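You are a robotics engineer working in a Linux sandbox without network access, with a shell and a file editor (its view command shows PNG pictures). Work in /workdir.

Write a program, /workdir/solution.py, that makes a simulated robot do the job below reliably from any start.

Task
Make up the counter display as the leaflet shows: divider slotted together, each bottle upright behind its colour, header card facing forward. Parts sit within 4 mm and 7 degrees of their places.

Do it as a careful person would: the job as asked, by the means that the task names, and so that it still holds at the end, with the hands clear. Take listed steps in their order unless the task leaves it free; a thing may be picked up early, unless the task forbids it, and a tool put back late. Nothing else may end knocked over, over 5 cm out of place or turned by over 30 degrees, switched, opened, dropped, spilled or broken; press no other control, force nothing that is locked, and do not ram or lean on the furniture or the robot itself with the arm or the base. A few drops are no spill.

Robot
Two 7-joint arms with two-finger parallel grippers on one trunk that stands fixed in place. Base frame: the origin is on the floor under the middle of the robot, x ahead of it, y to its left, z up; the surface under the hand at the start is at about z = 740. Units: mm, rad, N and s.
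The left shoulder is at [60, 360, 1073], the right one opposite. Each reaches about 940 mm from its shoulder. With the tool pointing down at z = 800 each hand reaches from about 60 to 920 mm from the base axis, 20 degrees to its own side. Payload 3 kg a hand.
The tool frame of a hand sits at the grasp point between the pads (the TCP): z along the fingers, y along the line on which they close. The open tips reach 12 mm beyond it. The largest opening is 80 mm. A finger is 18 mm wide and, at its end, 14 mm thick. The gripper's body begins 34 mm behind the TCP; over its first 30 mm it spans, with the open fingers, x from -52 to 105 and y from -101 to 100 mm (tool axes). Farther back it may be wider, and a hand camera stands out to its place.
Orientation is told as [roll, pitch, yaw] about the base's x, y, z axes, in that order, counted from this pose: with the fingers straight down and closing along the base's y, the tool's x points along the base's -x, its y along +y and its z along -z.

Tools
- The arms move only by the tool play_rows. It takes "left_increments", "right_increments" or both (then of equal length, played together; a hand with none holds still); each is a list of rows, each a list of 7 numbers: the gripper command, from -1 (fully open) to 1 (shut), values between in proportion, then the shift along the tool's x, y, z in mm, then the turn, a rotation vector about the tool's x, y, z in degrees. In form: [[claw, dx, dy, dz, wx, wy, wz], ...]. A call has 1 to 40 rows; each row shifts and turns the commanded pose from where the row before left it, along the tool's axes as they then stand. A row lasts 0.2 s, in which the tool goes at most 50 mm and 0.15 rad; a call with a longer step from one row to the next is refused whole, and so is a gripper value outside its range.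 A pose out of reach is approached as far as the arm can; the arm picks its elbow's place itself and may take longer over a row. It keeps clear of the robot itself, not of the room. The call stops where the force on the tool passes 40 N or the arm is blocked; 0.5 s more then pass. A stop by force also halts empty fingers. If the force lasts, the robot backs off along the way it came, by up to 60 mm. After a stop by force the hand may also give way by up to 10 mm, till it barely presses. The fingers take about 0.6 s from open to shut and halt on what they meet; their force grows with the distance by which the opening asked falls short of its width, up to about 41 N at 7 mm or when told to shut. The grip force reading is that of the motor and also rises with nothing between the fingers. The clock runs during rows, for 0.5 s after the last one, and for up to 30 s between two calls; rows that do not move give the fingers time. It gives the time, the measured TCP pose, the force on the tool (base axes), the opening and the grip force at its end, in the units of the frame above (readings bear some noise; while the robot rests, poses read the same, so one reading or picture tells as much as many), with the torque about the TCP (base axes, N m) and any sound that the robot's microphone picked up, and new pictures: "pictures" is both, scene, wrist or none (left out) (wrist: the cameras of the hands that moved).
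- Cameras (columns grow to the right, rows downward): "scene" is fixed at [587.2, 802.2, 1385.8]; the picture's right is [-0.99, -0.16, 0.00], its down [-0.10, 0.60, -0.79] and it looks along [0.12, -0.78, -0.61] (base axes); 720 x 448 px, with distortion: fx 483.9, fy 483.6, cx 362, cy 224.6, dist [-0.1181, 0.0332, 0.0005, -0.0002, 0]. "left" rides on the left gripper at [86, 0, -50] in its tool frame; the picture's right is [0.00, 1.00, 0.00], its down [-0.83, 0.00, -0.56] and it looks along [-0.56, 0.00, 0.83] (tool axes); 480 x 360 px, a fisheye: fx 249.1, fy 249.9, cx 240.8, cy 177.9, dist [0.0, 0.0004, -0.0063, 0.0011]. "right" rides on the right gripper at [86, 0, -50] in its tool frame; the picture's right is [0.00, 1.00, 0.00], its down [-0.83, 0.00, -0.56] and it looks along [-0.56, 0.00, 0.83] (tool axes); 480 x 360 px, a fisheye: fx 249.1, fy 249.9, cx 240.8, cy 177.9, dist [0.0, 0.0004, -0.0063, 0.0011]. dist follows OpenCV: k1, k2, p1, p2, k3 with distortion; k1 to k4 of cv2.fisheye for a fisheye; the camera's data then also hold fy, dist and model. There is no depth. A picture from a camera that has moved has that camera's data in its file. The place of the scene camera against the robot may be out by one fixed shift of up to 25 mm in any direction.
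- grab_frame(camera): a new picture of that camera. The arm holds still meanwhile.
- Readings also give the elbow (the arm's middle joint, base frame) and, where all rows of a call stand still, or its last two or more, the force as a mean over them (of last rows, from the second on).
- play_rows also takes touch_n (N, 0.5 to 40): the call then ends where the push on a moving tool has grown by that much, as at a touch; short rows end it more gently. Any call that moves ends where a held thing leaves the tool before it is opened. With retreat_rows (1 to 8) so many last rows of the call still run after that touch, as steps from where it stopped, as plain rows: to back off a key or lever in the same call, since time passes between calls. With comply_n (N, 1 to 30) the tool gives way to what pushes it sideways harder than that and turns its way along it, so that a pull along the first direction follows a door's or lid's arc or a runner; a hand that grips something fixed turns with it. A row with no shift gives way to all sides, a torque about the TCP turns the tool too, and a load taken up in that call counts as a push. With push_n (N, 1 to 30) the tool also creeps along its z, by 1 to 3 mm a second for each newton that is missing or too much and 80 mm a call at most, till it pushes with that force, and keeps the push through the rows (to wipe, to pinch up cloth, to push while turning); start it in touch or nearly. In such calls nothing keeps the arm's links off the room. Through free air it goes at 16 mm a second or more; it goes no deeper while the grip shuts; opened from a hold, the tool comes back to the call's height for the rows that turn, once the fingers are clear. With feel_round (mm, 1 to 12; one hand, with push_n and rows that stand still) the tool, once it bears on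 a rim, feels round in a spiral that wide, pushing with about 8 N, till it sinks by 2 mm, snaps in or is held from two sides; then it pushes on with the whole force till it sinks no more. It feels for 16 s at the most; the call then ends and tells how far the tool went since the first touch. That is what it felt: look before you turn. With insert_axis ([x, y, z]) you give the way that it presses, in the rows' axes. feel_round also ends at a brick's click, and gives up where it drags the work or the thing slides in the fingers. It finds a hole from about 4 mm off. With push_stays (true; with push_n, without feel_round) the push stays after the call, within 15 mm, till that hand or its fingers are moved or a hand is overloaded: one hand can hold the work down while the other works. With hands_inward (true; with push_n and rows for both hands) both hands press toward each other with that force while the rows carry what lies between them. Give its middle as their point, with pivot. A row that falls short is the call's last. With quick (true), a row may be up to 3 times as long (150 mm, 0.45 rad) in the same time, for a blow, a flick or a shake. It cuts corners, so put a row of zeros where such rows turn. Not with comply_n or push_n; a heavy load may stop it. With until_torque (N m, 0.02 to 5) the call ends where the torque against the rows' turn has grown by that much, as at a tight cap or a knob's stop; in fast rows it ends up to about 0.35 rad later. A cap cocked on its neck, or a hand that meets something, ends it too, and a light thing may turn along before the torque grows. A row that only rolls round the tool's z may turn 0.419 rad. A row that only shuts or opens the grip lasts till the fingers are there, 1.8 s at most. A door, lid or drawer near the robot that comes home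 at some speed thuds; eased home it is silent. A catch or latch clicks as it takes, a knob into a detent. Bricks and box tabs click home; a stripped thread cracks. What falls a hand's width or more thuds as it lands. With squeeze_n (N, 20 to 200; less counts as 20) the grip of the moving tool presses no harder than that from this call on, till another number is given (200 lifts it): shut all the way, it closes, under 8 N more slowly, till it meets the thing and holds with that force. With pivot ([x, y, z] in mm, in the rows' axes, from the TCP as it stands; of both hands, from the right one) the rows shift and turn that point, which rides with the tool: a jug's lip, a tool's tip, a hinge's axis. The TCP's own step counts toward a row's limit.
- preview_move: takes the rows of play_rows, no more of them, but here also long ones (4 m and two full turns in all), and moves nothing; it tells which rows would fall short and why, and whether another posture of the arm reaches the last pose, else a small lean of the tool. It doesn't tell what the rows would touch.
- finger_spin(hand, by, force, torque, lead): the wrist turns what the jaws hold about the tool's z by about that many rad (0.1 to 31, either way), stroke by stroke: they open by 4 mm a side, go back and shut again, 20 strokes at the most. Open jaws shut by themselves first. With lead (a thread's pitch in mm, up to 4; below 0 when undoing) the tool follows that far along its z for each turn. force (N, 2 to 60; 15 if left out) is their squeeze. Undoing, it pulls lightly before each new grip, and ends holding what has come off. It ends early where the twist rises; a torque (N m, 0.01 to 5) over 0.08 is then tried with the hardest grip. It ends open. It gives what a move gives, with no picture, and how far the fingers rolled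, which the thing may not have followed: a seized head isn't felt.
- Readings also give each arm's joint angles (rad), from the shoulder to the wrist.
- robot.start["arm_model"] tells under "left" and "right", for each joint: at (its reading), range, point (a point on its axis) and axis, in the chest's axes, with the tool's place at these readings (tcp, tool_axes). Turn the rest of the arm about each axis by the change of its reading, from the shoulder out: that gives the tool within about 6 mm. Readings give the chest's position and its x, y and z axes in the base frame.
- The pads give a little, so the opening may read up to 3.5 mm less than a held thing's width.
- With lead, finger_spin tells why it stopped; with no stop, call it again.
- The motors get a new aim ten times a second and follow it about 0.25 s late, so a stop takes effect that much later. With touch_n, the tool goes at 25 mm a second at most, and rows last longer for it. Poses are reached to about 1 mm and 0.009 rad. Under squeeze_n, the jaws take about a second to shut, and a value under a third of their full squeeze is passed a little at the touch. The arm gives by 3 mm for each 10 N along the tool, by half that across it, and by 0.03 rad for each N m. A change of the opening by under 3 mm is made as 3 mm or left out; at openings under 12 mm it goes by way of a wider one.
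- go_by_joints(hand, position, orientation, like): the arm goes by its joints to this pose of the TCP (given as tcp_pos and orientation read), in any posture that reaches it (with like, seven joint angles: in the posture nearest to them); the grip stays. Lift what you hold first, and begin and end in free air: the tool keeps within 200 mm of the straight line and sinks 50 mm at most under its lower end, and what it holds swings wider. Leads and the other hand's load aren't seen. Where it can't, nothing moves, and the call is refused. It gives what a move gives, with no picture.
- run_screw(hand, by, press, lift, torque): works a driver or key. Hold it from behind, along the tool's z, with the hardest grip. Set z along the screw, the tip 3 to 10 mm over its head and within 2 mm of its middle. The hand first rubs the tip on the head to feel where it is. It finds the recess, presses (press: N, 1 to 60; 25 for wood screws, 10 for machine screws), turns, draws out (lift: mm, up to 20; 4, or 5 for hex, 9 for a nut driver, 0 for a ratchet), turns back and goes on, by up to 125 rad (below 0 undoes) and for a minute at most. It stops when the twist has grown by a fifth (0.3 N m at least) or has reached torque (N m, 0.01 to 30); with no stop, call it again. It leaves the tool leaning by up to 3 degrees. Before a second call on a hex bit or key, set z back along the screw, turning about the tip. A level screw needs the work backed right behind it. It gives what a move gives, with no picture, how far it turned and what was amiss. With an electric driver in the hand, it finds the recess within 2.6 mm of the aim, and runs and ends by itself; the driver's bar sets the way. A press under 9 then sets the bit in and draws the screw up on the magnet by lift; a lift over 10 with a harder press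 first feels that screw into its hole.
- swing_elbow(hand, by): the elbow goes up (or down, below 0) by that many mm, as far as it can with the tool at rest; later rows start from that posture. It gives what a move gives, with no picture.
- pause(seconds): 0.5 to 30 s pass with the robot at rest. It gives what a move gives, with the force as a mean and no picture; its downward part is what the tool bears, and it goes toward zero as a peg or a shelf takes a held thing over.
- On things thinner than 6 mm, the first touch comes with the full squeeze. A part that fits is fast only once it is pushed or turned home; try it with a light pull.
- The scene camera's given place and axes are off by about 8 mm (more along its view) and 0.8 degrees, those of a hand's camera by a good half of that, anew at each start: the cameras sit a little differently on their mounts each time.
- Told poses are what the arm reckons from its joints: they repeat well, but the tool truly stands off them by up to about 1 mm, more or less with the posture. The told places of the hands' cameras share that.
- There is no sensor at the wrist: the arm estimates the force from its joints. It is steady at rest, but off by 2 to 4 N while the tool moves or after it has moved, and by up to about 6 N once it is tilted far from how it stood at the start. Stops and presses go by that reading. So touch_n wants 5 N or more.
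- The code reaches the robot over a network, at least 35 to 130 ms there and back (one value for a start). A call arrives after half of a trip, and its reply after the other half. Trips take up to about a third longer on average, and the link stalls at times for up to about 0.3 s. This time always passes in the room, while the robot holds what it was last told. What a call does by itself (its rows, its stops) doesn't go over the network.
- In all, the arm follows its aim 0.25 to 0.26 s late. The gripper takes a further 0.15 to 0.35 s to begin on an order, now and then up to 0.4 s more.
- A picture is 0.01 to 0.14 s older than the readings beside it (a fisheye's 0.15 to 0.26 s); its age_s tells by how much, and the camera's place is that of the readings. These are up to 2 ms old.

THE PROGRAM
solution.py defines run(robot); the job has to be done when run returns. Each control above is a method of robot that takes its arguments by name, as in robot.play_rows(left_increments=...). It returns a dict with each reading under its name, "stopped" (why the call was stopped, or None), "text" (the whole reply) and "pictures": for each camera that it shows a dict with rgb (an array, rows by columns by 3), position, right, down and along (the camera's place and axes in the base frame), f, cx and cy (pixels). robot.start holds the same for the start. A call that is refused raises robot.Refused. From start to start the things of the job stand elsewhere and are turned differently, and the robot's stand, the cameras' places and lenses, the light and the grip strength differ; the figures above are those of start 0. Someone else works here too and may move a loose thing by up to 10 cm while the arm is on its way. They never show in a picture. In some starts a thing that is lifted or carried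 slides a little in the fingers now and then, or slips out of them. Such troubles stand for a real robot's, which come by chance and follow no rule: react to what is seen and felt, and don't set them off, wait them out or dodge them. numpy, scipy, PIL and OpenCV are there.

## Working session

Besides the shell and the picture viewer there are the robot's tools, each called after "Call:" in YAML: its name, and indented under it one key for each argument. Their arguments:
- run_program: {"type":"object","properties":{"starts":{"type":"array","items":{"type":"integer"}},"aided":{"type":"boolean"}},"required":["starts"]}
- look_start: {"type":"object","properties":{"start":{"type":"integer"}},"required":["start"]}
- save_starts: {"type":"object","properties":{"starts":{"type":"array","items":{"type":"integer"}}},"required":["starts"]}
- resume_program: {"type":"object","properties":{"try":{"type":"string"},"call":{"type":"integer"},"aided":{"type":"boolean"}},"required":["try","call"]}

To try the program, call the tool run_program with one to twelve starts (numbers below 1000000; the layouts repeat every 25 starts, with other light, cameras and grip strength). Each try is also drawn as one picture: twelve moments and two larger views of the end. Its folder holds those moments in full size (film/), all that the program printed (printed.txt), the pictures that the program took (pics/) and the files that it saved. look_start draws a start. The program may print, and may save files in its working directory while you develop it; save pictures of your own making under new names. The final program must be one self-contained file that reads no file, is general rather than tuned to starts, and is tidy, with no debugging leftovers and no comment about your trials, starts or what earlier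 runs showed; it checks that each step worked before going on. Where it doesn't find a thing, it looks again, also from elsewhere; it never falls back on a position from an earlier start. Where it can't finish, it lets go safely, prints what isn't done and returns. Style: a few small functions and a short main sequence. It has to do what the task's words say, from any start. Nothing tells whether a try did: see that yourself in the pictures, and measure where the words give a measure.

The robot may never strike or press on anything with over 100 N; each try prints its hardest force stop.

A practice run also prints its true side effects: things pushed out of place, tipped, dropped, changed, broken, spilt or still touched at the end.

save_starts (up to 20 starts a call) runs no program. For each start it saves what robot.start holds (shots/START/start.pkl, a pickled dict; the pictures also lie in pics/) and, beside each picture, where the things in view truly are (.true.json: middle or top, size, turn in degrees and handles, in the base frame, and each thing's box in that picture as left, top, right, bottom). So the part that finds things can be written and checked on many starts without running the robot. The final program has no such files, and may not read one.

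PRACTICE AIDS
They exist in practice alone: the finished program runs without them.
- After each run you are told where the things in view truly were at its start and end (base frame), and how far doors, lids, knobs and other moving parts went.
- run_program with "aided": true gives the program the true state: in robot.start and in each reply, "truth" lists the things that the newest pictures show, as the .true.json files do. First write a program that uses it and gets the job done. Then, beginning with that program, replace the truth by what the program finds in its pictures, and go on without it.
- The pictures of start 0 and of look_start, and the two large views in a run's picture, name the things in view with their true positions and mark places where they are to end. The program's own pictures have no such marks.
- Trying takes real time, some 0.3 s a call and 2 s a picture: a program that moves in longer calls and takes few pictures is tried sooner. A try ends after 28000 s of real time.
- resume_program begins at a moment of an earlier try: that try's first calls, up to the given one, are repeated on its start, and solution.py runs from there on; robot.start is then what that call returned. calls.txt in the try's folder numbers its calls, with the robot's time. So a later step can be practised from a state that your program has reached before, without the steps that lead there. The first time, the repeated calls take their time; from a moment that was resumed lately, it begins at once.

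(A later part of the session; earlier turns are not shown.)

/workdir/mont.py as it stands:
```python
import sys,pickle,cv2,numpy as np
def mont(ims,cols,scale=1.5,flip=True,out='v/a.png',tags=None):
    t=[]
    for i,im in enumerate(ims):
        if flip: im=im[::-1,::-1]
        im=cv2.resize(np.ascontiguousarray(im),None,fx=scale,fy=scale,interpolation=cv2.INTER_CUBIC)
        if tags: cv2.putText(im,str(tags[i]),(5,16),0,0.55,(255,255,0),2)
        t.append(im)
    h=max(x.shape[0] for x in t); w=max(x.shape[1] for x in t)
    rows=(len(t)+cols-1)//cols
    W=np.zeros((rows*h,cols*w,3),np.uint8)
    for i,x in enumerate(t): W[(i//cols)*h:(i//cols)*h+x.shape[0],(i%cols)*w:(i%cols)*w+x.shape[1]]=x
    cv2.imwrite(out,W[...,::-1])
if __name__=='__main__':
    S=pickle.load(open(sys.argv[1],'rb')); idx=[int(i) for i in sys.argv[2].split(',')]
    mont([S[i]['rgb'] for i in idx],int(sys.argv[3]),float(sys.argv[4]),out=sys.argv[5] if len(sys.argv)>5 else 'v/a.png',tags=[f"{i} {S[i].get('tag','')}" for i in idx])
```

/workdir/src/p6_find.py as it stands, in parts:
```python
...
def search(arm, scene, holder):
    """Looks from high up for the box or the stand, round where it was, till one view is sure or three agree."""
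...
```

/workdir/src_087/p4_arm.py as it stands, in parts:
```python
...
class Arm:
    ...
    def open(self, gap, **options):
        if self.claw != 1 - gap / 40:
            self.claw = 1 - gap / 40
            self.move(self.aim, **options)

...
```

Call:
run_program:
  starts: [335,336,337,338,339,340,341,342,343,344,345,346]

```text
start 335: the program ran to its end; ended at 974 s after 647 calls; force stops 0; side effects: none; picture: runs/087_start335/film.png
truly, at the start (base frame, mm): counter box middle [651.0, 32.0, 771.0], turned -119.0 degrees; long divider strip middle [771.0, 247.0, 777.0], turned -112.0 degrees; short divider strip middle [618.0, 309.0, 777.0], turned -112.0 degrees; short divider strip middle [669.0, 288.0, 777.0], turned -112.0 degrees; short divider strip middle [720.0, 268.0, 777.0], turned -112.0 degrees; header card middle [821.0, 228.0, 833.0], turned -112.0 degrees; blue display bottle middle [678.0, -131.0, 797.0], turned -83.0 degrees; white display bottle middle [582.0, -272.0, 797.0], turned -104.0 degrees; pink display bottle middle [550.0, -392.0, 797.0], turned -108.0 degrees; orange display bottle middle [601.0, -204.0, 797.0], turned -75.0 degrees; blue display bottle middle [655.0, -401.0, 797.0], turned -72.0 degrees; white display bottle middle [877.0, -82.0, 797.0], turned -87.0 degrees; orange display bottle middle [837.0, -189.0, 797.0], turned -130.0 degrees; pink display bottle middle [743.0, -256.0, 797.0], turned -99.0 degrees; purple display bottle middle [675.0, -282.0, 797.0], turned -67.0 degrees; strip stand middle [720.0, 268.0, 752.0], turned -112.0 degrees
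truly, at the end (base frame, mm): counter box middle [653.0, 27.0, 771.0], turned -117.0 degrees; long divider strip middle [650.0, 29.0, 773.0], turned -117.0 degrees; short divider strip middle [650.0, 29.0, 773.0], turned -27.0 degrees; short divider strip middle [670.0, 69.0, 773.0], turned -28.0 degrees; short divider strip middle [629.0, -11.0, 773.0], turned -27.0 degrees; header card middle [692.0, 7.0, 829.0], turned -117.0 degrees; blue display bottle middle [640.0, -41.0, 801.0], turned -175.0 degrees; white display bottle middle [641.0, 59.0, 801.0], turned 175.0 degrees; pink display bottle middle [662.0, 99.0, 801.0], turned -176.0 degrees; orange display bottle middle [661.0, -2.0, 801.0], turned -163.0 degrees; blue display bottle middle [600.0, -21.0, 801.0], turned -141.0 degrees; white display bottle middle [681.0, 39.0, 801.0], turned -177.0 degrees; orange display bottle middle [620.0, 19.0, 801.0], turned 144.0 degrees; pink display bottle middle [703.0, 80.0, 801.0], turned -180.0 degrees; purple display bottle middle [675.0, -282.0, 797.0], turned -67.0 degrees
The display is made up.

start 336: the program ran to its end; ended at 841 s after 583 calls; force stops 0; side effects: none; picture: runs/087_start336/film.png
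truly, at the start (base frame, mm): counter box middle [629.0, 162.0, 771.0], turned -16.0 degrees; long divider strip middle [794.0, 375.0, 777.0], turned -62.0 degrees; short divider strip middle [649.0, 299.0, 777.0], turned -62.0 degrees; short divider strip middle [697.0, 324.0, 777.0], turned -62.0 degrees; short divider strip middle [746.0, 350.0, 777.0], turned -62.0 degrees; header card middle [842.0, 400.0, 833.0], turned -62.0 degrees; blue display bottle middle [559.0, -157.0, 797.0], turned -93.0 degrees; white display bottle middle [569.0, -248.0, 797.0], turned -81.0 degrees; pink display bottle middle [563.0, -334.0, 797.0], turned -102.0 degrees; orange display bottle middle [758.0, -68.0, 797.0], turned -98.0 degrees; blue display bottle middle [677.0, -344.0, 797.0], turned -64.0 degrees; white display bottle middle [673.0, -38.0, 797.0], turned -64.0 degrees; orange display bottle middle [798.0, -151.0, 797.0], turned -144.0 degrees; pink display bottle middle [858.0, -257.0, 797.0], turned -88.0 degrees; purple display bottle middle [675.0, -232.0, 797.0], turned -67.0 degrees; strip stand middle [746.0, 350.0, 752.0], turned -62.0 degrees
truly, at the end (base frame, mm): counter box middle [629.0, 146.0, 771.0], turned -46.0 degrees; long divider strip middle [627.0, 143.0, 773.0], turned -46.0 degrees; short divider strip middle [626.0, 143.0, 773.0], turned 45.0 degrees; short divider strip middle [595.0, 175.0, 773.0], turned 45.0 degrees; short divider strip middle [658.0, 110.0, 773.0], turned 45.0 degrees; header card middle [662.0, 177.0, 829.0], turned -46.0 degrees; blue display bottle middle [690.0, 110.0, 801.0], turned -116.0 degrees; white display bottle middle [593.0, 143.0, 801.0], turned -95.0 degrees; pink display bottle middle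 [563.0, 175.0, 801.0], turned -101.0 degrees; orange display bottle middle [660.0, 143.0, 801.0], turned -122.0 degrees; blue display bottle middle [658.0, 78.0, 801.0], turned -66.0 degrees; white display bottle middle [627.0, 176.0, 801.0], turned -92.0 degrees; orange display bottle middle [626.0, 110.0, 801.0], turned -161.0 degrees; pink display bottle middle [595.0, 207.0, 801.0], turned -96.0 degrees
The display is made up.

start 337: the program ran to its end; ended at 939 s after 614 calls; force stops 0; side effects: none; picture: runs/087_start337/film.png
truly, at the start (base frame, mm): counter box middle [693.0, -20.0, 771.0], turned 177.0 degrees; long divider strip middle [709.0, 255.0, 777.0], turned -111.0 degrees; short divider strip middle [555.0, 313.0, 777.0], turned -111.0 degrees; short divider strip middle [606.0, 294.0, 777.0], turned -111.0 degrees; short divider strip middle [658.0, 274.0, 777.0], turned -111.0 degrees; header card middle [759.0, 236.0, 833.0], turned -111.0 degrees; blue display bottle middle [553.0, -132.0, 797.0], turned -97.0 degrees; white display bottle middle [464.0, -262.0, 797.0], turned -56.0 degrees; pink display bottle middle [457.0, -451.0, 797.0], turned 125.0 degrees; orange display bottle middle [592.0, -233.0, 797.0], turned 110.0 degrees; blue display bottle middle [537.0, -440.0, 797.0], turned -104.0 degrees; white display bottle middle [763.0, -199.0, 797.0], turned -95.0 degrees; orange display bottle middle [776.0, -323.0, 797.0], turned -89.0 degrees; pink display bottle middle [666.0, -416.0, 797.0], turned -106.0 degrees; purple display bottle middle [575.0, -332.0, 797.0], turned -67.0 degrees; strip stand middle [658.0, 274.0, 752.0], turned -111.0 degrees
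truly, at the end (base frame, mm): counter box middle [642.0, -1.0, 771.0], turned 174.0 degrees; long divider strip middle [642.0, 3.0, 773.0], turned -6.0 degrees; short divider strip middle [642.0, 3.0, 773.0], turned -96.0 degrees; short divider strip middle [687.0, -2.0, 773.0], turned -95.0 degrees; short divider strip middle [597.0, 7.0, 773.0], turned -95.0 degrees; header card middle [637.0, -44.0, 829.0], turned 174.0 degrees; blue display bottle middle [571.0, -12.0, 801.0], turned 97.0 degrees; white display bottle middle [666.0, 22.0, 801.0], turned 149.0 degrees; pink display bottle middle [711.0, 18.0, 801.0], turned -3.0 degrees; orange display bottle middle [616.0, -18.0, 801.0], turned -45.0 degrees; blue display bottle middle [576.0, 33.0, 801.0], turned 125.0 degrees; white display bottle middle [661.0, -23.0, 801.0], turned 111.0 degrees; orange display bottle middle [621.0, 27.0, 801.0], turned 127.0 degrees; pink display bottle middle [706.0, -28.0, 801.0], turned 118.0 degrees; purple display bottle middle [575.0, -332.0, 797.0], turned -67.0 degrees
The display is made up.

start 338: the program ran to its end; ended at 860 s after 599 calls; force stops 0; side effects: none; picture: runs/087_start338/film.png
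truly, at the start (base frame, mm): counter box middle [733.0, -53.0, 771.0], turned -162.0 degrees; long divider strip middle [866.0, 152.0, 777.0], turned -103.0 degrees; short divider strip middle [705.0, 189.0, 777.0], turned -103.0 degrees; short divider strip middle [759.0, 176.0, 777.0], turned -103.0 degrees; short divider strip middle [812.0, 164.0, 777.0], turned -103.0 degrees; header card middle [918.0, 140.0, 833.0], turned -103.0 degrees; blue display bottle middle [731.0, -197.0, 797.0], turned -104.0 degrees; white display bottle middle [649.0, -393.0, 797.0], turned -93.0 degrees; pink display bottle middle [583.0, -437.0, 797.0], turned -78.0 degrees; orange display bottle middle [630.0, -284.0, 797.0], turned -100.0 degrees; blue display bottle middle [700.0, -456.0, 797.0], turned -74.0 degrees; white display bottle middle [801.0, -243.0, 797.0], turned -97.0 degrees; orange display bottle middle [816.0, -344.0, 797.0], turned -99.0 degrees; pink display bottle middle [817.0, -453.0, 797.0], turned -35.0 degrees; purple display bottle middle [725.0, -382.0, 797.0], turned -67.0 degrees
truly, at the end (base frame, mm): counter box middle [685.0, -35.0, 771.0], turned -89.0 degrees; long divider strip middle [682.0, -35.0, 773.0], turned -89.0 degrees; short divider strip middle [682.0, -35.0, 773.0], turned 1.0 degrees; short divider strip middle [681.0, 10.0, 773.0], turned 2.0 degrees; short divider strip middle [683.0, -80.0, 773.0], turned -178.0 degrees; header card middle [729.0, -36.0, 829.0], turned -89.0 degrees; blue display bottle middle [705.0, -103.0, 801.0], turned -163.0 degrees; white display bottle middle [659.0, -13.0, 801.0], turned -134.0 degrees; pink display bottle middle [703.0, 33.0, 801.0], turned -113.0 degrees; orange display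 bottle middle [706.0, -58.0, 801.0], turned -152.0 degrees; blue display bottle middle [659.0, -104.0, 801.0], turned -110.0 degrees; white display bottle middle [703.0, -12.0, 801.0], turned -150.0 degrees; orange display bottle middle [660.0, -59.0, 801.0], turned -145.0 degrees; pink display bottle middle [658.0, 32.0, 801.0], turned -72.0 degrees; purple display bottle middle [725.0, -382.0, 797.0], turned -67.0 degrees
The display is made up.

start 339: the program ran to its end; ended at 829 s after 581 calls; force stops 0; side effects: none; picture: runs/087_start339/film.png
truly, at the start (base frame, mm): counter box middle [631.0, 3.0, 771.0], turned -16.0 degrees; long divider strip middle [796.0, 160.0, 777.0], turned -100.0 degrees; short divider strip middle [633.0, 189.0, 777.0], turned -100.0 degrees; short divider strip middle [687.0, 179.0, 777.0], turned -100.0 degrees; short divider strip middle [741.0, 169.0, 777.0], turned -100.0 degrees; header card middle [848.0, 150.0, 833.0], turned -100.0 degrees; blue display bottle middle [529.0, -192.0, 797.0], turned -137.0 degrees; white display bottle middle [607.0, -243.0, 797.0], turned -44.0 degrees; pink display bottle middle [604.0, -486.0, 797.0], turned -82.0 degrees; orange display bottle middle [766.0, -148.0, 797.0], turned -91.0 degrees; blue display bottle middle [566.0, -335.0, 797.0], turned 176.0 degrees; white display bottle middle [808.0, -244.0, 797.0], turned -95.0 degrees; orange display bottle middle [743.0, -292.0, 797.0], turned -97.0 degrees; pink display bottle middle [814.0, -422.0, 797.0], turned -83.0 degrees; purple display bottle middle [675.0, -332.0, 797.0], turned -67.0 degrees; strip stand middle [741.0, 169.0, 752.0], turned -100.0 degrees
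truly, at the end (base frame, mm): counter box middle [634.0, 2.0, 771.0], turned -16.0 degrees; long divider strip middle [633.0, -1.0, 773.0], turned -16.0 degrees; short divider strip middle [633.0, -2.0, 773.0], turned 74.0 degrees; short divider strip middle [590.0, 11.0, 773.0], turned 75.0 degrees; short divider strip middle [677.0, -14.0, 773.0], turned 74.0 degrees; header card middle [648.0, 46.0, 829.0], turned -16.0 degrees; blue display bottle middle [705.0, 2.0, 801.0], turned -127.0 degrees; white display bottle middle [618.0, 26.0, 801.0], turned -27.0 degrees; pink display bottle middle [561.0, -5.0, 801.0], turned -39.0 degrees; orange display bottle middle [661.0, 15.0, 801.0], turned -78.0 degrees; blue display bottle middle [693.0, -42.0, 801.0], turned -157.0 degrees; white display bottle middle [606.0, -17.0, 801.0], turned -75.0 degrees; orange display bottle middle [650.0, -30.0, 801.0], turned -73.0 degrees; pink display bottle middle [575.0, 39.0, 801.0], turned -49.0 degrees; purple display bottle middle [675.0, -332.0, 797.0], turned -67.0 degrees
The display is made up.

start 340: the program ran to its end; ended at 764 s after 557 calls; force stops 0; side effects: none; picture: runs/087_start340/film.png
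truly, at the start (base frame, mm): counter box middle [606.0, -11.0, 771.0], turned -138.0 degrees; long divider strip middle [769.0, 160.0, 777.0], turned -99.0 degrees; short divider strip middle [606.0, 186.0, 777.0], turned -99.0 degrees; short divider strip middle [660.0, 177.0, 777.0], turned -99.0 degrees; short divider strip middle [714.0, 169.0, 777.0], turned -99.0 degrees; header card middle [821.0, 152.0, 833.0], turned -99.0 degrees; blue display bottle middle [591.0, -266.0, 797.0], turned -118.0 degrees; white display bottle middle [600.0, -389.0, 797.0], turned -5.0 degrees; pink display bottle middle [522.0, -358.0, 797.0], turned -64.0 degrees; orange display bottle middle [771.0, -181.0, 797.0], turned -106.0 degrees; blue display bottle middle [590.0, -474.0, 797.0], turned -92.0 degrees; white display bottle middle [704.0, -173.0, 797.0], turned -104.0 degrees; orange display bottle middle [823.0, -336.0, 797.0], turned -122.0 degrees; pink display bottle middle [818.0, -484.0, 797.0], turned -44.0 degrees; purple display bottle middle [675.0, -382.0, 797.0], turned -67.0 degrees
truly, at the end (base frame, mm): counter box middle [608.0, -17.0, 771.0], turned -137.0 degrees; long divider strip middle [605.0, -14.0, 773.0], turned -138.0 degrees; short divider strip middle [605.0, -14.0, 773.0], turned -47.0 degrees; short divider strip middle [639.0, 17.0, 773.0], turned -46.0 degrees; short divider strip middle [572.0, -44.0, 773.0], turned -49.0 degrees; header card middle [638.0, -49.0, 829.0], turned -137.0 degrees; blue display bottle middle [571.0, -77.0, 801.0], turned -130.0 degrees; white display bottle middle [607.0, 18.0, 801.0], turned -4.0 degrees; pink display bottle middle [671.0, 14.0, 801.0], turned -66.0 degrees; orange display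 bottle middle [605.0, -45.0, 801.0], turned -122.0 degrees; blue display bottle middle [540.0, -44.0, 801.0], turned -83.0 degrees; white display bottle middle [639.0, -14.0, 801.0], turned -122.0 degrees; orange display bottle middle [575.0, -12.0, 801.0], turned -126.0 degrees; pink display bottle middle [641.0, 48.0, 801.0], turned -37.0 degrees; purple display bottle middle [675.0, -382.0, 797.0], turned -67.0 degrees
The display is made up.

start 341: the program ran to its end; ended at 1056 s after 704 calls; force stops 0; side effects: none; picture: runs/087_start341/film.png
truly, at the start (base frame, mm): counter box middle [669.0, -39.0, 771.0], turned -93.0 degrees; long divider strip middle [796.0, 206.0, 777.0], turned -121.0 degrees; short divider strip middle [654.0, 289.0, 777.0], turned -121.0 degrees; short divider strip middle [702.0, 261.0, 777.0], turned -121.0 degrees; short divider strip middle [749.0, 234.0, 777.0], turned -121.0 degrees; header card middle [842.0, 179.0, 833.0], turned -121.0 degrees; blue display bottle middle [703.0, -223.0, 797.0], turned -151.0 degrees; white display bottle middle [606.0, -370.0, 797.0], turned -103.0 degrees; pink display bottle middle [615.0, -471.0, 797.0], turned -88.0 degrees; orange display bottle middle [658.0, -294.0, 797.0], turned -74.0 degrees; blue display bottle middle [695.0, -479.0, 797.0], turned -96.0 degrees; white display bottle middle [854.0, -218.0, 797.0], turned -86.0 degrees; orange display bottle middle [808.0, -367.0, 797.0], turned 124.0 degrees; pink display bottle middle [796.0, -497.0, 797.0], turned -99.0 degrees; strip stand middle [749.0, 234.0, 752.0], turned -121.0 degrees; purple display bottle middle [675.0, -382.0, 797.0], turned -67.0 degrees
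truly, at the end (base frame, mm): counter box middle [675.0, -41.0, 771.0], turned -94.0 degrees; long divider strip middle [672.0, -40.0, 773.0], turned -94.0 degrees; short divider strip middle [672.0, -41.0, 773.0], turned -4.0 degrees; short divider strip middle [675.0, 5.0, 773.0], turned -3.0 degrees; short divider strip middle [669.0, -86.0, 773.0], turned 178.0 degrees; header card middle [721.0, -44.0, 829.0], turned -94.0 degrees; blue display bottle middle [689.0, -110.0, 801.0], turned 146.0 degrees; white display bottle middle [650.0, -16.0, 801.0], turned 24.0 degrees; pink display bottle middle [699.0, 26.0, 801.0], turned -126.0 degrees; orange display bottle middle [692.0, -65.0, 801.0], turned -130.0 degrees; blue display bottle middle [644.0, -107.0, 801.0], turned -134.0 degrees; white display bottle middle [695.0, -19.0, 801.0], turned -146.0 degrees; orange display bottle middle [649.0, -63.0, 801.0], turned 75.0 degrees; pink display bottle middle [653.0, 28.0, 801.0], turned -137.0 degrees; purple display bottle middle [675.0, -382.0, 797.0], turned -67.0 degrees
The display is made up.

start 342: the program ran to its end; ended at 914 s after 613 calls; force stops 0; side effects: none; picture: runs/087_start342/film.png
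truly, at the start (base frame, mm): counter box middle [667.0, -54.0, 771.0], turned 157.0 degrees; long divider strip middle [762.0, 183.0, 777.0], turned -100.0 degrees; short divider strip middle [599.0, 210.0, 777.0], turned -100.0 degrees; short divider strip middle [653.0, 201.0, 777.0], turned -100.0 degrees; short divider strip middle [707.0, 192.0, 777.0], turned -100.0 degrees; header card middle [814.0, 174.0, 833.0], turned -100.0 degrees; blue display bottle middle [585.0, -187.0, 797.0], turned -123.0 degrees; white display bottle middle [585.0, -302.0, 797.0], turned -67.0 degrees; pink display bottle middle [646.0, -407.0, 797.0], turned 65.0 degrees; orange display bottle middle [702.0, -185.0, 797.0], turned -122.0 degrees; blue display bottle middle [652.0, -274.0, 797.0], turned -83.0 degrees; white display bottle middle [820.0, -113.0, 797.0], turned -62.0 degrees; orange display bottle middle [818.0, -197.0, 797.0], turned 94.0 degrees; pink display bottle middle [842.0, -325.0, 797.0], turned -24.0 degrees; strip stand middle [707.0, 192.0, 752.0], turned -100.0 degrees; purple display bottle middle [725.0, -282.0, 797.0], turned -67.0 degrees
truly, at the end (base frame, mm): counter box middle [657.0, 43.0, 771.0], turned 141.0 degrees; long divider strip middle [660.0, 46.0, 773.0], turned 142.0 degrees; short divider strip middle [660.0, 46.0, 773.0], turned -128.0 degrees; short divider strip middle [695.0, 18.0, 773.0], turned -128.0 degrees; short divider strip middle [624.0, 74.0, 773.0], turned -128.0 degrees; header card middle [629.0, 7.0, 829.0], turned 141.0 degrees; blue display bottle middle [593.0, 71.0, 801.0], turned 45.0 degrees; white display bottle middle [692.0, 50.0, 801.0], turned 113.0 degrees; pink display bottle middle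 [726.0, 22.0, 801.0], turned -104.0 degrees; orange display bottle middle [628.0, 42.0, 801.0], turned 49.0 degrees; blue display bottle middle [621.0, 106.0, 801.0], turned 95.0 degrees; white display bottle middle [664.0, 13.0, 801.0], turned 106.0 degrees; orange display bottle middle [656.0, 78.0, 801.0], turned -92.0 degrees; pink display bottle middle [699.0, -14.0, 801.0], turned 159.0 degrees
The display is made up.

start 343: the program ran to its end; ended at 1090 s after 727 calls; force stops 1, the hardest at 40 N; side effects: none; picture: runs/087_start343/film.png
truly, at the start (base frame, mm): counter box middle [782.0, 11.0, 771.0], turned -24.0 degrees; long divider strip middle [836.0, 267.0, 777.0], turned -82.0 degrees; short divider strip middle [673.0, 246.0, 777.0], turned -82.0 degrees; short divider strip middle [727.0, 253.0, 777.0], turned -82.0 degrees; short divider strip middle [782.0, 260.0, 777.0], turned -82.0 degrees; header card middle [889.0, 274.0, 833.0], turned -82.0 degrees; blue display bottle middle [620.0, -146.0, 797.0], turned -117.0 degrees; white display bottle middle [598.0, -327.0, 797.0], turned 13.0 degrees; pink display bottle middle [759.0, -483.0, 797.0], turned -88.0 degrees; orange display bottle middle [809.0, -131.0, 797.0], turned -72.0 degrees; blue display bottle middle [609.0, -411.0, 797.0], turned 14.0 degrees; white display bottle middle [914.0, -121.0, 797.0], turned -114.0 degrees; orange display bottle middle [849.0, -275.0, 797.0], turned -96.0 degrees; pink display bottle middle [929.0, -372.0, 797.0], turned -42.0 degrees; purple display bottle middle [725.0, -332.0, 797.0], turned -67.0 degrees; strip stand middle [782.0, 260.0, 752.0], turned -82.0 degrees
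truly, at the end (base frame, mm): counter box middle [680.0, 9.0, 771.0], turned -25.0 degrees; long divider strip middle [679.0, 6.0, 773.0], turned 154.0 degrees; short divider strip middle [679.0, 6.0, 773.0], turned 65.0 degrees; short divider strip middle [639.0, 25.0, 773.0], turned 65.0 degrees; short divider strip middle [720.0, -14.0, 773.0], turned 65.0 degrees; header card middle [699.0, 49.0, 829.0], turned -25.0 degrees; blue display bottle middle [749.0, -2.0, 801.0], turned -117.0 degrees; white display bottle middle [649.0, -5.0, 801.0], turned 29.0 degrees; pink display bottle middle [609.0, 15.0, 801.0], turned -59.0 degrees; orange display bottle middle [709.0, 17.0, 801.0], turned -66.0 degrees; blue display bottle middle [731.0, -43.0, 801.0], turned 31.0 degrees; white display bottle middle [668.0, 36.0, 801.0], turned -110.0 degrees; orange display bottle middle [690.0, -23.0, 801.0], turned -82.0 degrees; pink display bottle middle [627.0, 55.0, 801.0], turned -46.0 degrees
The display is made up.

start 344: the program ran to its end; ended at 843 s after 559 calls; force stops 0; side effects: none; picture: runs/087_start344/film.png
truly, at the start (base frame, mm): counter box middle [779.0, -81.0, 771.0], turned 48.0 degrees; long divider strip middle [750.0, 144.0, 777.0], turned -86.0 degrees; short divider strip middle [586.0, 131.0, 777.0], turned -86.0 degrees; short divider strip middle [640.0, 136.0, 777.0], turned -86.0 degrees; short divider strip middle [695.0, 140.0, 777.0], turned -86.0 degrees; header card middle [803.0, 148.0, 833.0], turned -86.0 degrees; blue display bottle middle [637.0, -163.0, 797.0], turned -118.0 degrees; white display bottle middle [552.0, -368.0, 797.0], turned -107.0 degrees; pink display bottle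 middle [558.0, -469.0, 797.0], turned -128.0 degrees; orange display bottle middle [632.0, -262.0, 797.0], turned -126.0 degrees; blue display bottle middle [669.0, -529.0, 797.0], turned -120.0 degrees; white display bottle middle [777.0, -243.0, 797.0], turned -104.0 degrees; orange display bottle middle [749.0, -315.0, 797.0], turned -114.0 degrees; pink display bottle middle [794.0, -429.0, 797.0], turned -55.0 degrees; strip stand middle [695.0, 140.0, 752.0], turned -86.0 degrees; purple display bottle middle [675.0, -382.0, 797.0], turned -67.0 degrees
truly, at the end (base frame, mm): counter box middle [658.0, -12.0, 771.0], turned 49.0 degrees; long divider strip middle [660.0, -14.0, 773.0], turned 49.0 degrees; short divider strip middle [660.0, -14.0, 773.0], turned 138.0 degrees; short divider strip middle [631.0, -48.0, 773.0], turned 140.0 degrees; short divider strip middle [690.0, 20.0, 773.0], turned 138.0 degrees; header card middle [624.0, 18.0, 829.0], turned 49.0 degrees; blue display bottle middle [689.0, 52.0, 801.0], turned -44.0 degrees; white display bottle middle [663.0, -45.0, 801.0], turned -13.0 degrees; pink display bottle middle [634.0, -79.0, 801.0], turned -28.0 degrees; orange display bottle middle [658.0, 19.0, 801.0], turned -42.0 degrees; blue display bottle middle [721.0, 21.0, 801.0], turned -11.0 degrees; white display bottle middle [628.0, -15.0, 801.0], turned -19.0 degrees; orange display bottle middle [693.0, -11.0, 801.0], turned -25.0 degrees; pink display bottle middle [597.0, -50.0, 801.0], turned 44.0 degrees; purple display bottle middle [675.0, -382.0, 797.0], turned -67.0 degrees
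The display is made up.

start 345: the program ran to its end; ended at 858 s after 611 calls; force stops 0; side effects: none; picture: runs/087_start345/film.png
truly, at the start (base frame, mm): counter box middle [692.0, -89.0, 771.0], turned -105.0 degrees; long divider strip middle [724.0, 258.0, 777.0], turned -65.0 degrees; short divider strip middle [575.0, 188.0, 777.0], turned -65.0 degrees; short divider strip middle [625.0, 211.0, 777.0], turned -65.0 degrees; short divider strip middle [674.0, 235.0, 777.0], turned -65.0 degrees; header card middle [773.0, 281.0, 833.0], turned -65.0 degrees; blue display bottle middle [528.0, -254.0, 797.0], turned -104.0 degrees; white display bottle middle [561.0, -337.0, 797.0], turned 89.0 degrees; pink display bottle middle [489.0, -401.0, 797.0], turned -86.0 degrees; orange display bottle middle [621.0, -267.0, 797.0], turned -100.0 degrees; blue display bottle middle [620.0, -401.0, 797.0], turned -106.0 degrees; white display bottle middle [766.0, -250.0, 797.0], turned -69.0 degrees; orange display bottle middle [785.0, -314.0, 797.0], turned -81.0 degrees; pink display bottle middle [762.0, -445.0, 797.0], turned -93.0 degrees; purple display bottle middle [625.0, -332.0, 797.0], turned -67.0 degrees
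truly, at the end (base frame, mm): counter box middle [660.0, -66.0, 771.0], turned -106.0 degrees; long divider strip middle [656.0, -65.0, 773.0], turned -106.0 degrees; short divider strip middle [656.0, -64.0, 773.0], turned -15.0 degrees; short divider strip middle [668.0, -21.0, 773.0], turned -15.0 degrees; short divider strip middle [644.0, -108.0, 773.0], turned -16.0 degrees; header card middle [703.0, -79.0, 829.0], turned -106.0 degrees; blue display bottle middle [661.0, -136.0, 801.0], turned 96.0 degrees; white display bottle middle [641.0, -36.0, 801.0], turned 25.0 degrees; pink display bottle middle [697.0, -5.0, 801.0], turned -141.0 degrees; orange display bottle middle [673.0, -92.0, 801.0], turned 69.0 degrees; blue display bottle middle [617.0, -125.0, 801.0], turned -162.0 degrees; white display bottle middle [685.0, -48.0, 801.0], turned -138.0 degrees; orange display bottle middle [629.0, -81.0, 801.0], turned -145.0 degrees; pink display bottle middle [653.0, 7.0, 801.0], turned -146.0 degrees; purple display bottle middle [625.0, -332.0, 797.0], turned -67.0 degrees
The display is made up.

start 346: the program ran to its end; ended at 858 s after 577 calls; force stops 0; side effects: none; picture: runs/087_start346/film.png
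truly, at the start (base frame, mm): counter box middle [608.0, 54.0, 771.0], turned 175.0 degrees; long divider strip middle [769.0, 325.0, 777.0], turned -105.0 degrees; short divider strip middle [610.0, 368.0, 777.0], turned -105.0 degrees; short divider strip middle [663.0, 354.0, 777.0], turned -105.0 degrees; short divider strip middle [716.0, 340.0, 777.0], turned -105.0 degrees; header card middle [821.0, 312.0, 833.0], turned -105.0 degrees; blue display bottle middle [629.0, -109.0, 797.0], turned -100.0 degrees; white display bottle middle [493.0, -185.0, 797.0], turned -81.0 degrees; pink display bottle middle [550.0, -408.0, 797.0], turned -25.0 degrees; orange display bottle middle [727.0, -63.0, 797.0], turned 91.0 degrees; blue display bottle middle [650.0, -415.0, 797.0], turned -113.0 degrees; white display bottle middle [670.0, -183.0, 797.0], turned -56.0 degrees; orange display bottle middle [819.0, -257.0, 797.0], turned -130.0 degrees; pink display bottle middle [702.0, -327.0, 797.0], turned 104.0 degrees; purple display bottle middle [625.0, -282.0, 797.0], turned -67.0 degrees; strip stand middle [716.0, 340.0, 752.0], turned -105.0 degrees
truly, at the end (base frame, mm): counter box middle [603.0, 52.0, 771.0], turned 176.0 degrees; long divider strip middle [603.0, 56.0, 773.0], turned 176.0 degrees; short divider strip middle [604.0, 56.0, 773.0], turned -93.0 degrees; short divider strip middle [649.0, 52.0, 773.0], turned -94.0 degrees; header card middle [599.0, 9.0, 829.0], turned 176.0 degrees; blue display bottle middle [534.0, 38.0, 801.0], turned 97.0 degrees; white display bottle middle [627.0, 77.0, 801.0], turned 119.0 degrees; pink display bottle middle [672.0, 74.0, 801.0], turned -158.0 degrees; orange display bottle middle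 [580.0, 34.0, 801.0], turned -71.0 degrees; blue display bottle middle [538.0, 82.0, 801.0], turned 114.0 degrees; white display bottle middle [625.0, 32.0, 801.0], turned 149.0 degrees; orange display bottle middle [582.0, 80.0, 801.0], turned 83.0 degrees; pink display bottle middle [669.0, 28.0, 801.0], turned -37.0 degrees; purple display bottle middle [625.0, -282.0, 797.0], turned -67.0 degrees
The display is made up.
```

```bash
cd /workdir; cat chk.py; head -3 e077.txt; ls runs/087_start343 runs/087_start346/film
```

```text
# lines: start | box x y yaw | cards x y z yaw ; ... (long, shorts, header) | bottles x y z ; ... (blue white pink orange blue white orange pink)
import sys,numpy as np
col=[3,1,0,2,3,1,2,0]
for line in open(sys.argv[1]):
    s,b,c,t=line.split('|'); bx,by,a=map(float,b.split()); r=np.radians(a); R=np.array([[np.cos(r),np.sin(r)],[-np.sin(r),np.cos(r)]])
    C=[list(map(float,e.split())) for e in c.split(';')]; T=[list(map(float,e.split())) for e in t.split(';')]
    ec=[];ea=[]
    for i,(x,y,z,w) in enumerate(C):
        p=R@[x-bx,y-by]
        if i==0: g=[(0,-3.5)];zz=773;d=(w-a+90)%180-90
        elif i==len(C)-1: g=[(0,45.5)];zz=829;d=(w-a+180)%360-180
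        else: g=[(k*45.3,-3.5) for k in(-1,0,1)];zz=773;d=(w-a)%180-90
        ec.append(min(np.linalg.norm([*(p-q),z-zz]) for q in g));ea.append(abs(d))
    eb=[];cols=[]
    for (x,y,z) in T:
        p=R@[x-bx,y-by];k=int(np.clip(round(p[0]/45.3+1.5),0,3));cols.append(k)
        eb.append(min(np.linalg.norm([p[0]-(k-1.5)*45.3,p[1]-yy,z-801]) for yy in(19.25,-26.25)))
    print(s,'cards',len(C),'%.1f mm %.0f deg'%(max(ec),max(ea)),'bottles',len(T),'%.1f mm'%max(eb),'colours ok' if cols==col else cols)
311|626 143 -45|623 141 773 -45;624 141 773 45;592 173 773 46;655 109 773 44;659 176 829 -45|689 108 801;593 140 801;560 171 801;656 141 801;657 76 801;625 173 801;624 108 801;593 205 801
312|641 14 177|641 17 773 178;641 18 773 -92;686 16 773 -94;596 19 773 -93;638 -30 829 177|571 -2 801;663 38 801;710 37 801;617 -3 801;575 44 801;661 -7 801;620 42 801;710 -7 801
313|685 -34 -90|682 -35 773 -90;682 -35 773 1;681 11 773 1;682 -81 773 -179;729 -33 829 -90|705 -102 801;659 -11 801;705 32 801;705 -57 801;659 -103 801;704 -11 801;659 -57 801;659 34 801
runs/087_start343:
calls.txt
film
film.png
pics
printed.txt
solution.py

runs/087_start346/film:
00_0s.png
01_44s.png
02_76s.png
03_116s.png
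04_146s.png
05_208s.png
06_259s.png
07_360s.png
08_449s.png
09_623s.png
10_731s.png
11_858s.png
```

View /workdir/runs/087_start346/film.png

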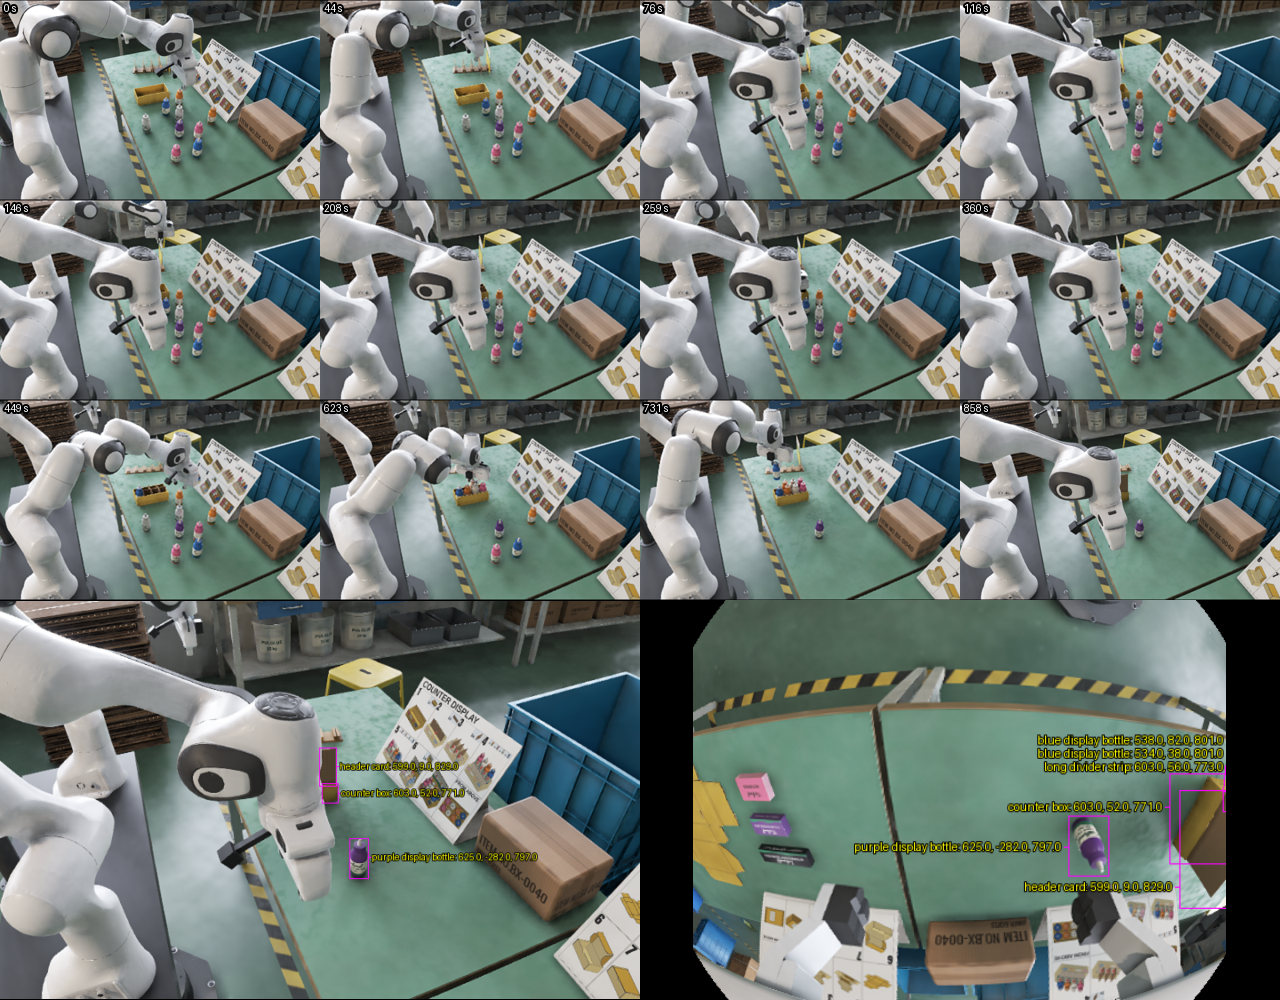

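```bash
cd /workdir; cat > e087.txt <<'E'
335|653 27 -117|650 29 773 -117;650 29 773 -27;670 69 773 -28;629 -11 773 -27;692 7 829 -117|640 -41 801;641 59 801;662 99 801;661 -2 801;600 -21 801;681 39 801;620 19 801;703 80 801
336|629 146 -46|627 143 773 -46;626 143 773 45;595 175 773 45;658 110 773 45;662 177 829 -46|690 110 801;593 143 801;563 175 801;660 143 801;658 78 801;627 176 801;626 110 801;595 207 801
337|642 -1 174|642 3 773 -6;642 3 773 -96;687 -2 773 -95;597 7 773 -95;637 -44 829 174|571 -12 801;666 22 801;711 18 801;616 -18 801;576 33 801;661 -23 801;621 27 801;706 -28 801
338|685 -35 -89|682 -35 773 -89;682 -35 773 1;681 10 773 2;683 -80 773 -178;729 -36 829 -89|705 -103 801;659 -13 801;703 33 801;706 -58 801;659 -104 801;703 -12 801;660 -59 801;658 32 801
339|634 2 -16|633 -1 773 -16;633 -2 773 74;590 11 773 75;677 -14 773 74;648 46 829 -16|705 2 801;618 26 801;561 -5 801;661 15 801;693 -42 801;606 -17 801;650 -30 801;575 39 801
340|608 -17 -137|605 -14 773 -138;605 -14 773 -47;639 17 773 -46;572 -44 773 -49;638 -49 829 -137|571 -77 801;607 18 801;671 14 801;605 -45 801;540 -44 801;639 -14 801;575 -12 801;641 48 801
341|675 -41 -94|672 -40 773 -94;672 -41 773 -4;675 5 773 -3;669 -86 773 178;721 -44 829 -94|689 -110 801;650 -16 801;699 26 801;692 -65 801;644 -107 801;695 -19 801;649 -63 801;653 28 801
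342|657 43 141|660 46 773 142;660 46 773 -128;695 18 773 -128;624 74 773 -128;629 7 829 141|593 71 801;692 50 801;726 22 801;628 42 801;621 106 801;664 13 801;656 78 801;699 -14 801
343|680 9 -25|679 6 773 154;679 6 773 65;639 25 773 65;720 -14 773 65;699 49 829 -25|749 -2 801;649 -5 801;609 15 801;709 17 801;731 -43 801;668 36 801;690 -23 801;627 55 801
344|658 -12 49|660 -14 773 49;660 -14 773 138;631 -48 773 140;690 20 773 138;624 18 829 49|689 52 801;663 -45 801;634 -79 801;658 19 801;721 21 801;628 -15 801;693 -11 801;597 -50 801
345|660 -66 -106|656 -65 773 -106;656 -64 773 -15;668 -21 773 -15;644 -108 773 -16;703 -79 829 -106|661 -136 801;641 -36 801;697 -5 801;673 -92 801;617 -125 801;685 -48 801;629 -81 801;653 7 801
346|603 52 176|603 56 773 176;604 56 773 -93;649 52 773 -94;599 9 829 176|534 38 801;627 77 801;672 74 801;580 34 801;538 82 801;625 32 801;582 80 801;669 28 801
E
python chk.py e087.txt
cat > mm.py <<'E'
import glob,sys,re
from PIL import Image
import numpy as np
from mont import mont
run,a,b,step,cols,sc=sys.argv[1],*map(int,sys.argv[2:6]),float(sys.argv[6])
fs=sorted(glob.glob(f'runs/{run}/pics/*.png'),key=lambda f:int(re.search(r'pics/(\d+)',f).group(1)))[a:b:step]
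mont([np.array(Image.open(f).convert('RGB').resize((480,360))) for f in fs],cols,sc,True,sys.argv[7] if len(sys.argv)>7 else 'v/a.png',[f.split('/')[-1][:-4] for f in fs])
E
for s in $(seq 335 346); do echo -n "$s: $(ls runs/087_start$s/pics/*.png | wc -l) pics; "; done; echo
python mm.py 087_start346 44 200 5 5 0.6 v/a.png; python mm.py 087_start343 20 200 1 13 0.27 v/b.png
```

```text
335 cards 5 1.7 mm 1 deg bottles 8 2.3 mm colours ok
336 cards 5 1.2 mm 1 deg bottles 8 1.7 mm colours ok
337 cards 5 2.3 mm 1 deg bottles 8 1.8 mm colours ok
338 cards 5 2.3 mm 1 deg bottles 8 1.5 mm colours ok
339 cards 5 1.5 mm 1 deg bottles 8 1.6 mm colours ok
340 cards 5 1.6 mm 2 deg bottles 8 2.1 mm colours ok
341 cards 5 0.9 mm 2 deg bottles 8 2.2 mm colours ok
342 cards 5 1.0 mm 1 deg bottles 8 1.7 mm colours ok
343 cards 5 1.5 mm 1 deg bottles 8 2.0 mm colours ok
344 cards 5 0.7 mm 1 deg bottles 8 2.0 mm colours ok
345 cards 5 1.2 mm 1 deg bottles 8 1.6 mm colours ok
346 cards 4 2.5 mm 1 deg bottles 8 1.3 mm colours ok
335: 136 pics; 336: 126 pics; 337: 131 pics; 338: 128 pics; 339: 126 pics; 340: 122 pics; 341: 147 pics; 342: 130 pics; 343: 148 pics; 344: 122 pics; 345: 132 pics; 346: 125 pics; 
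```

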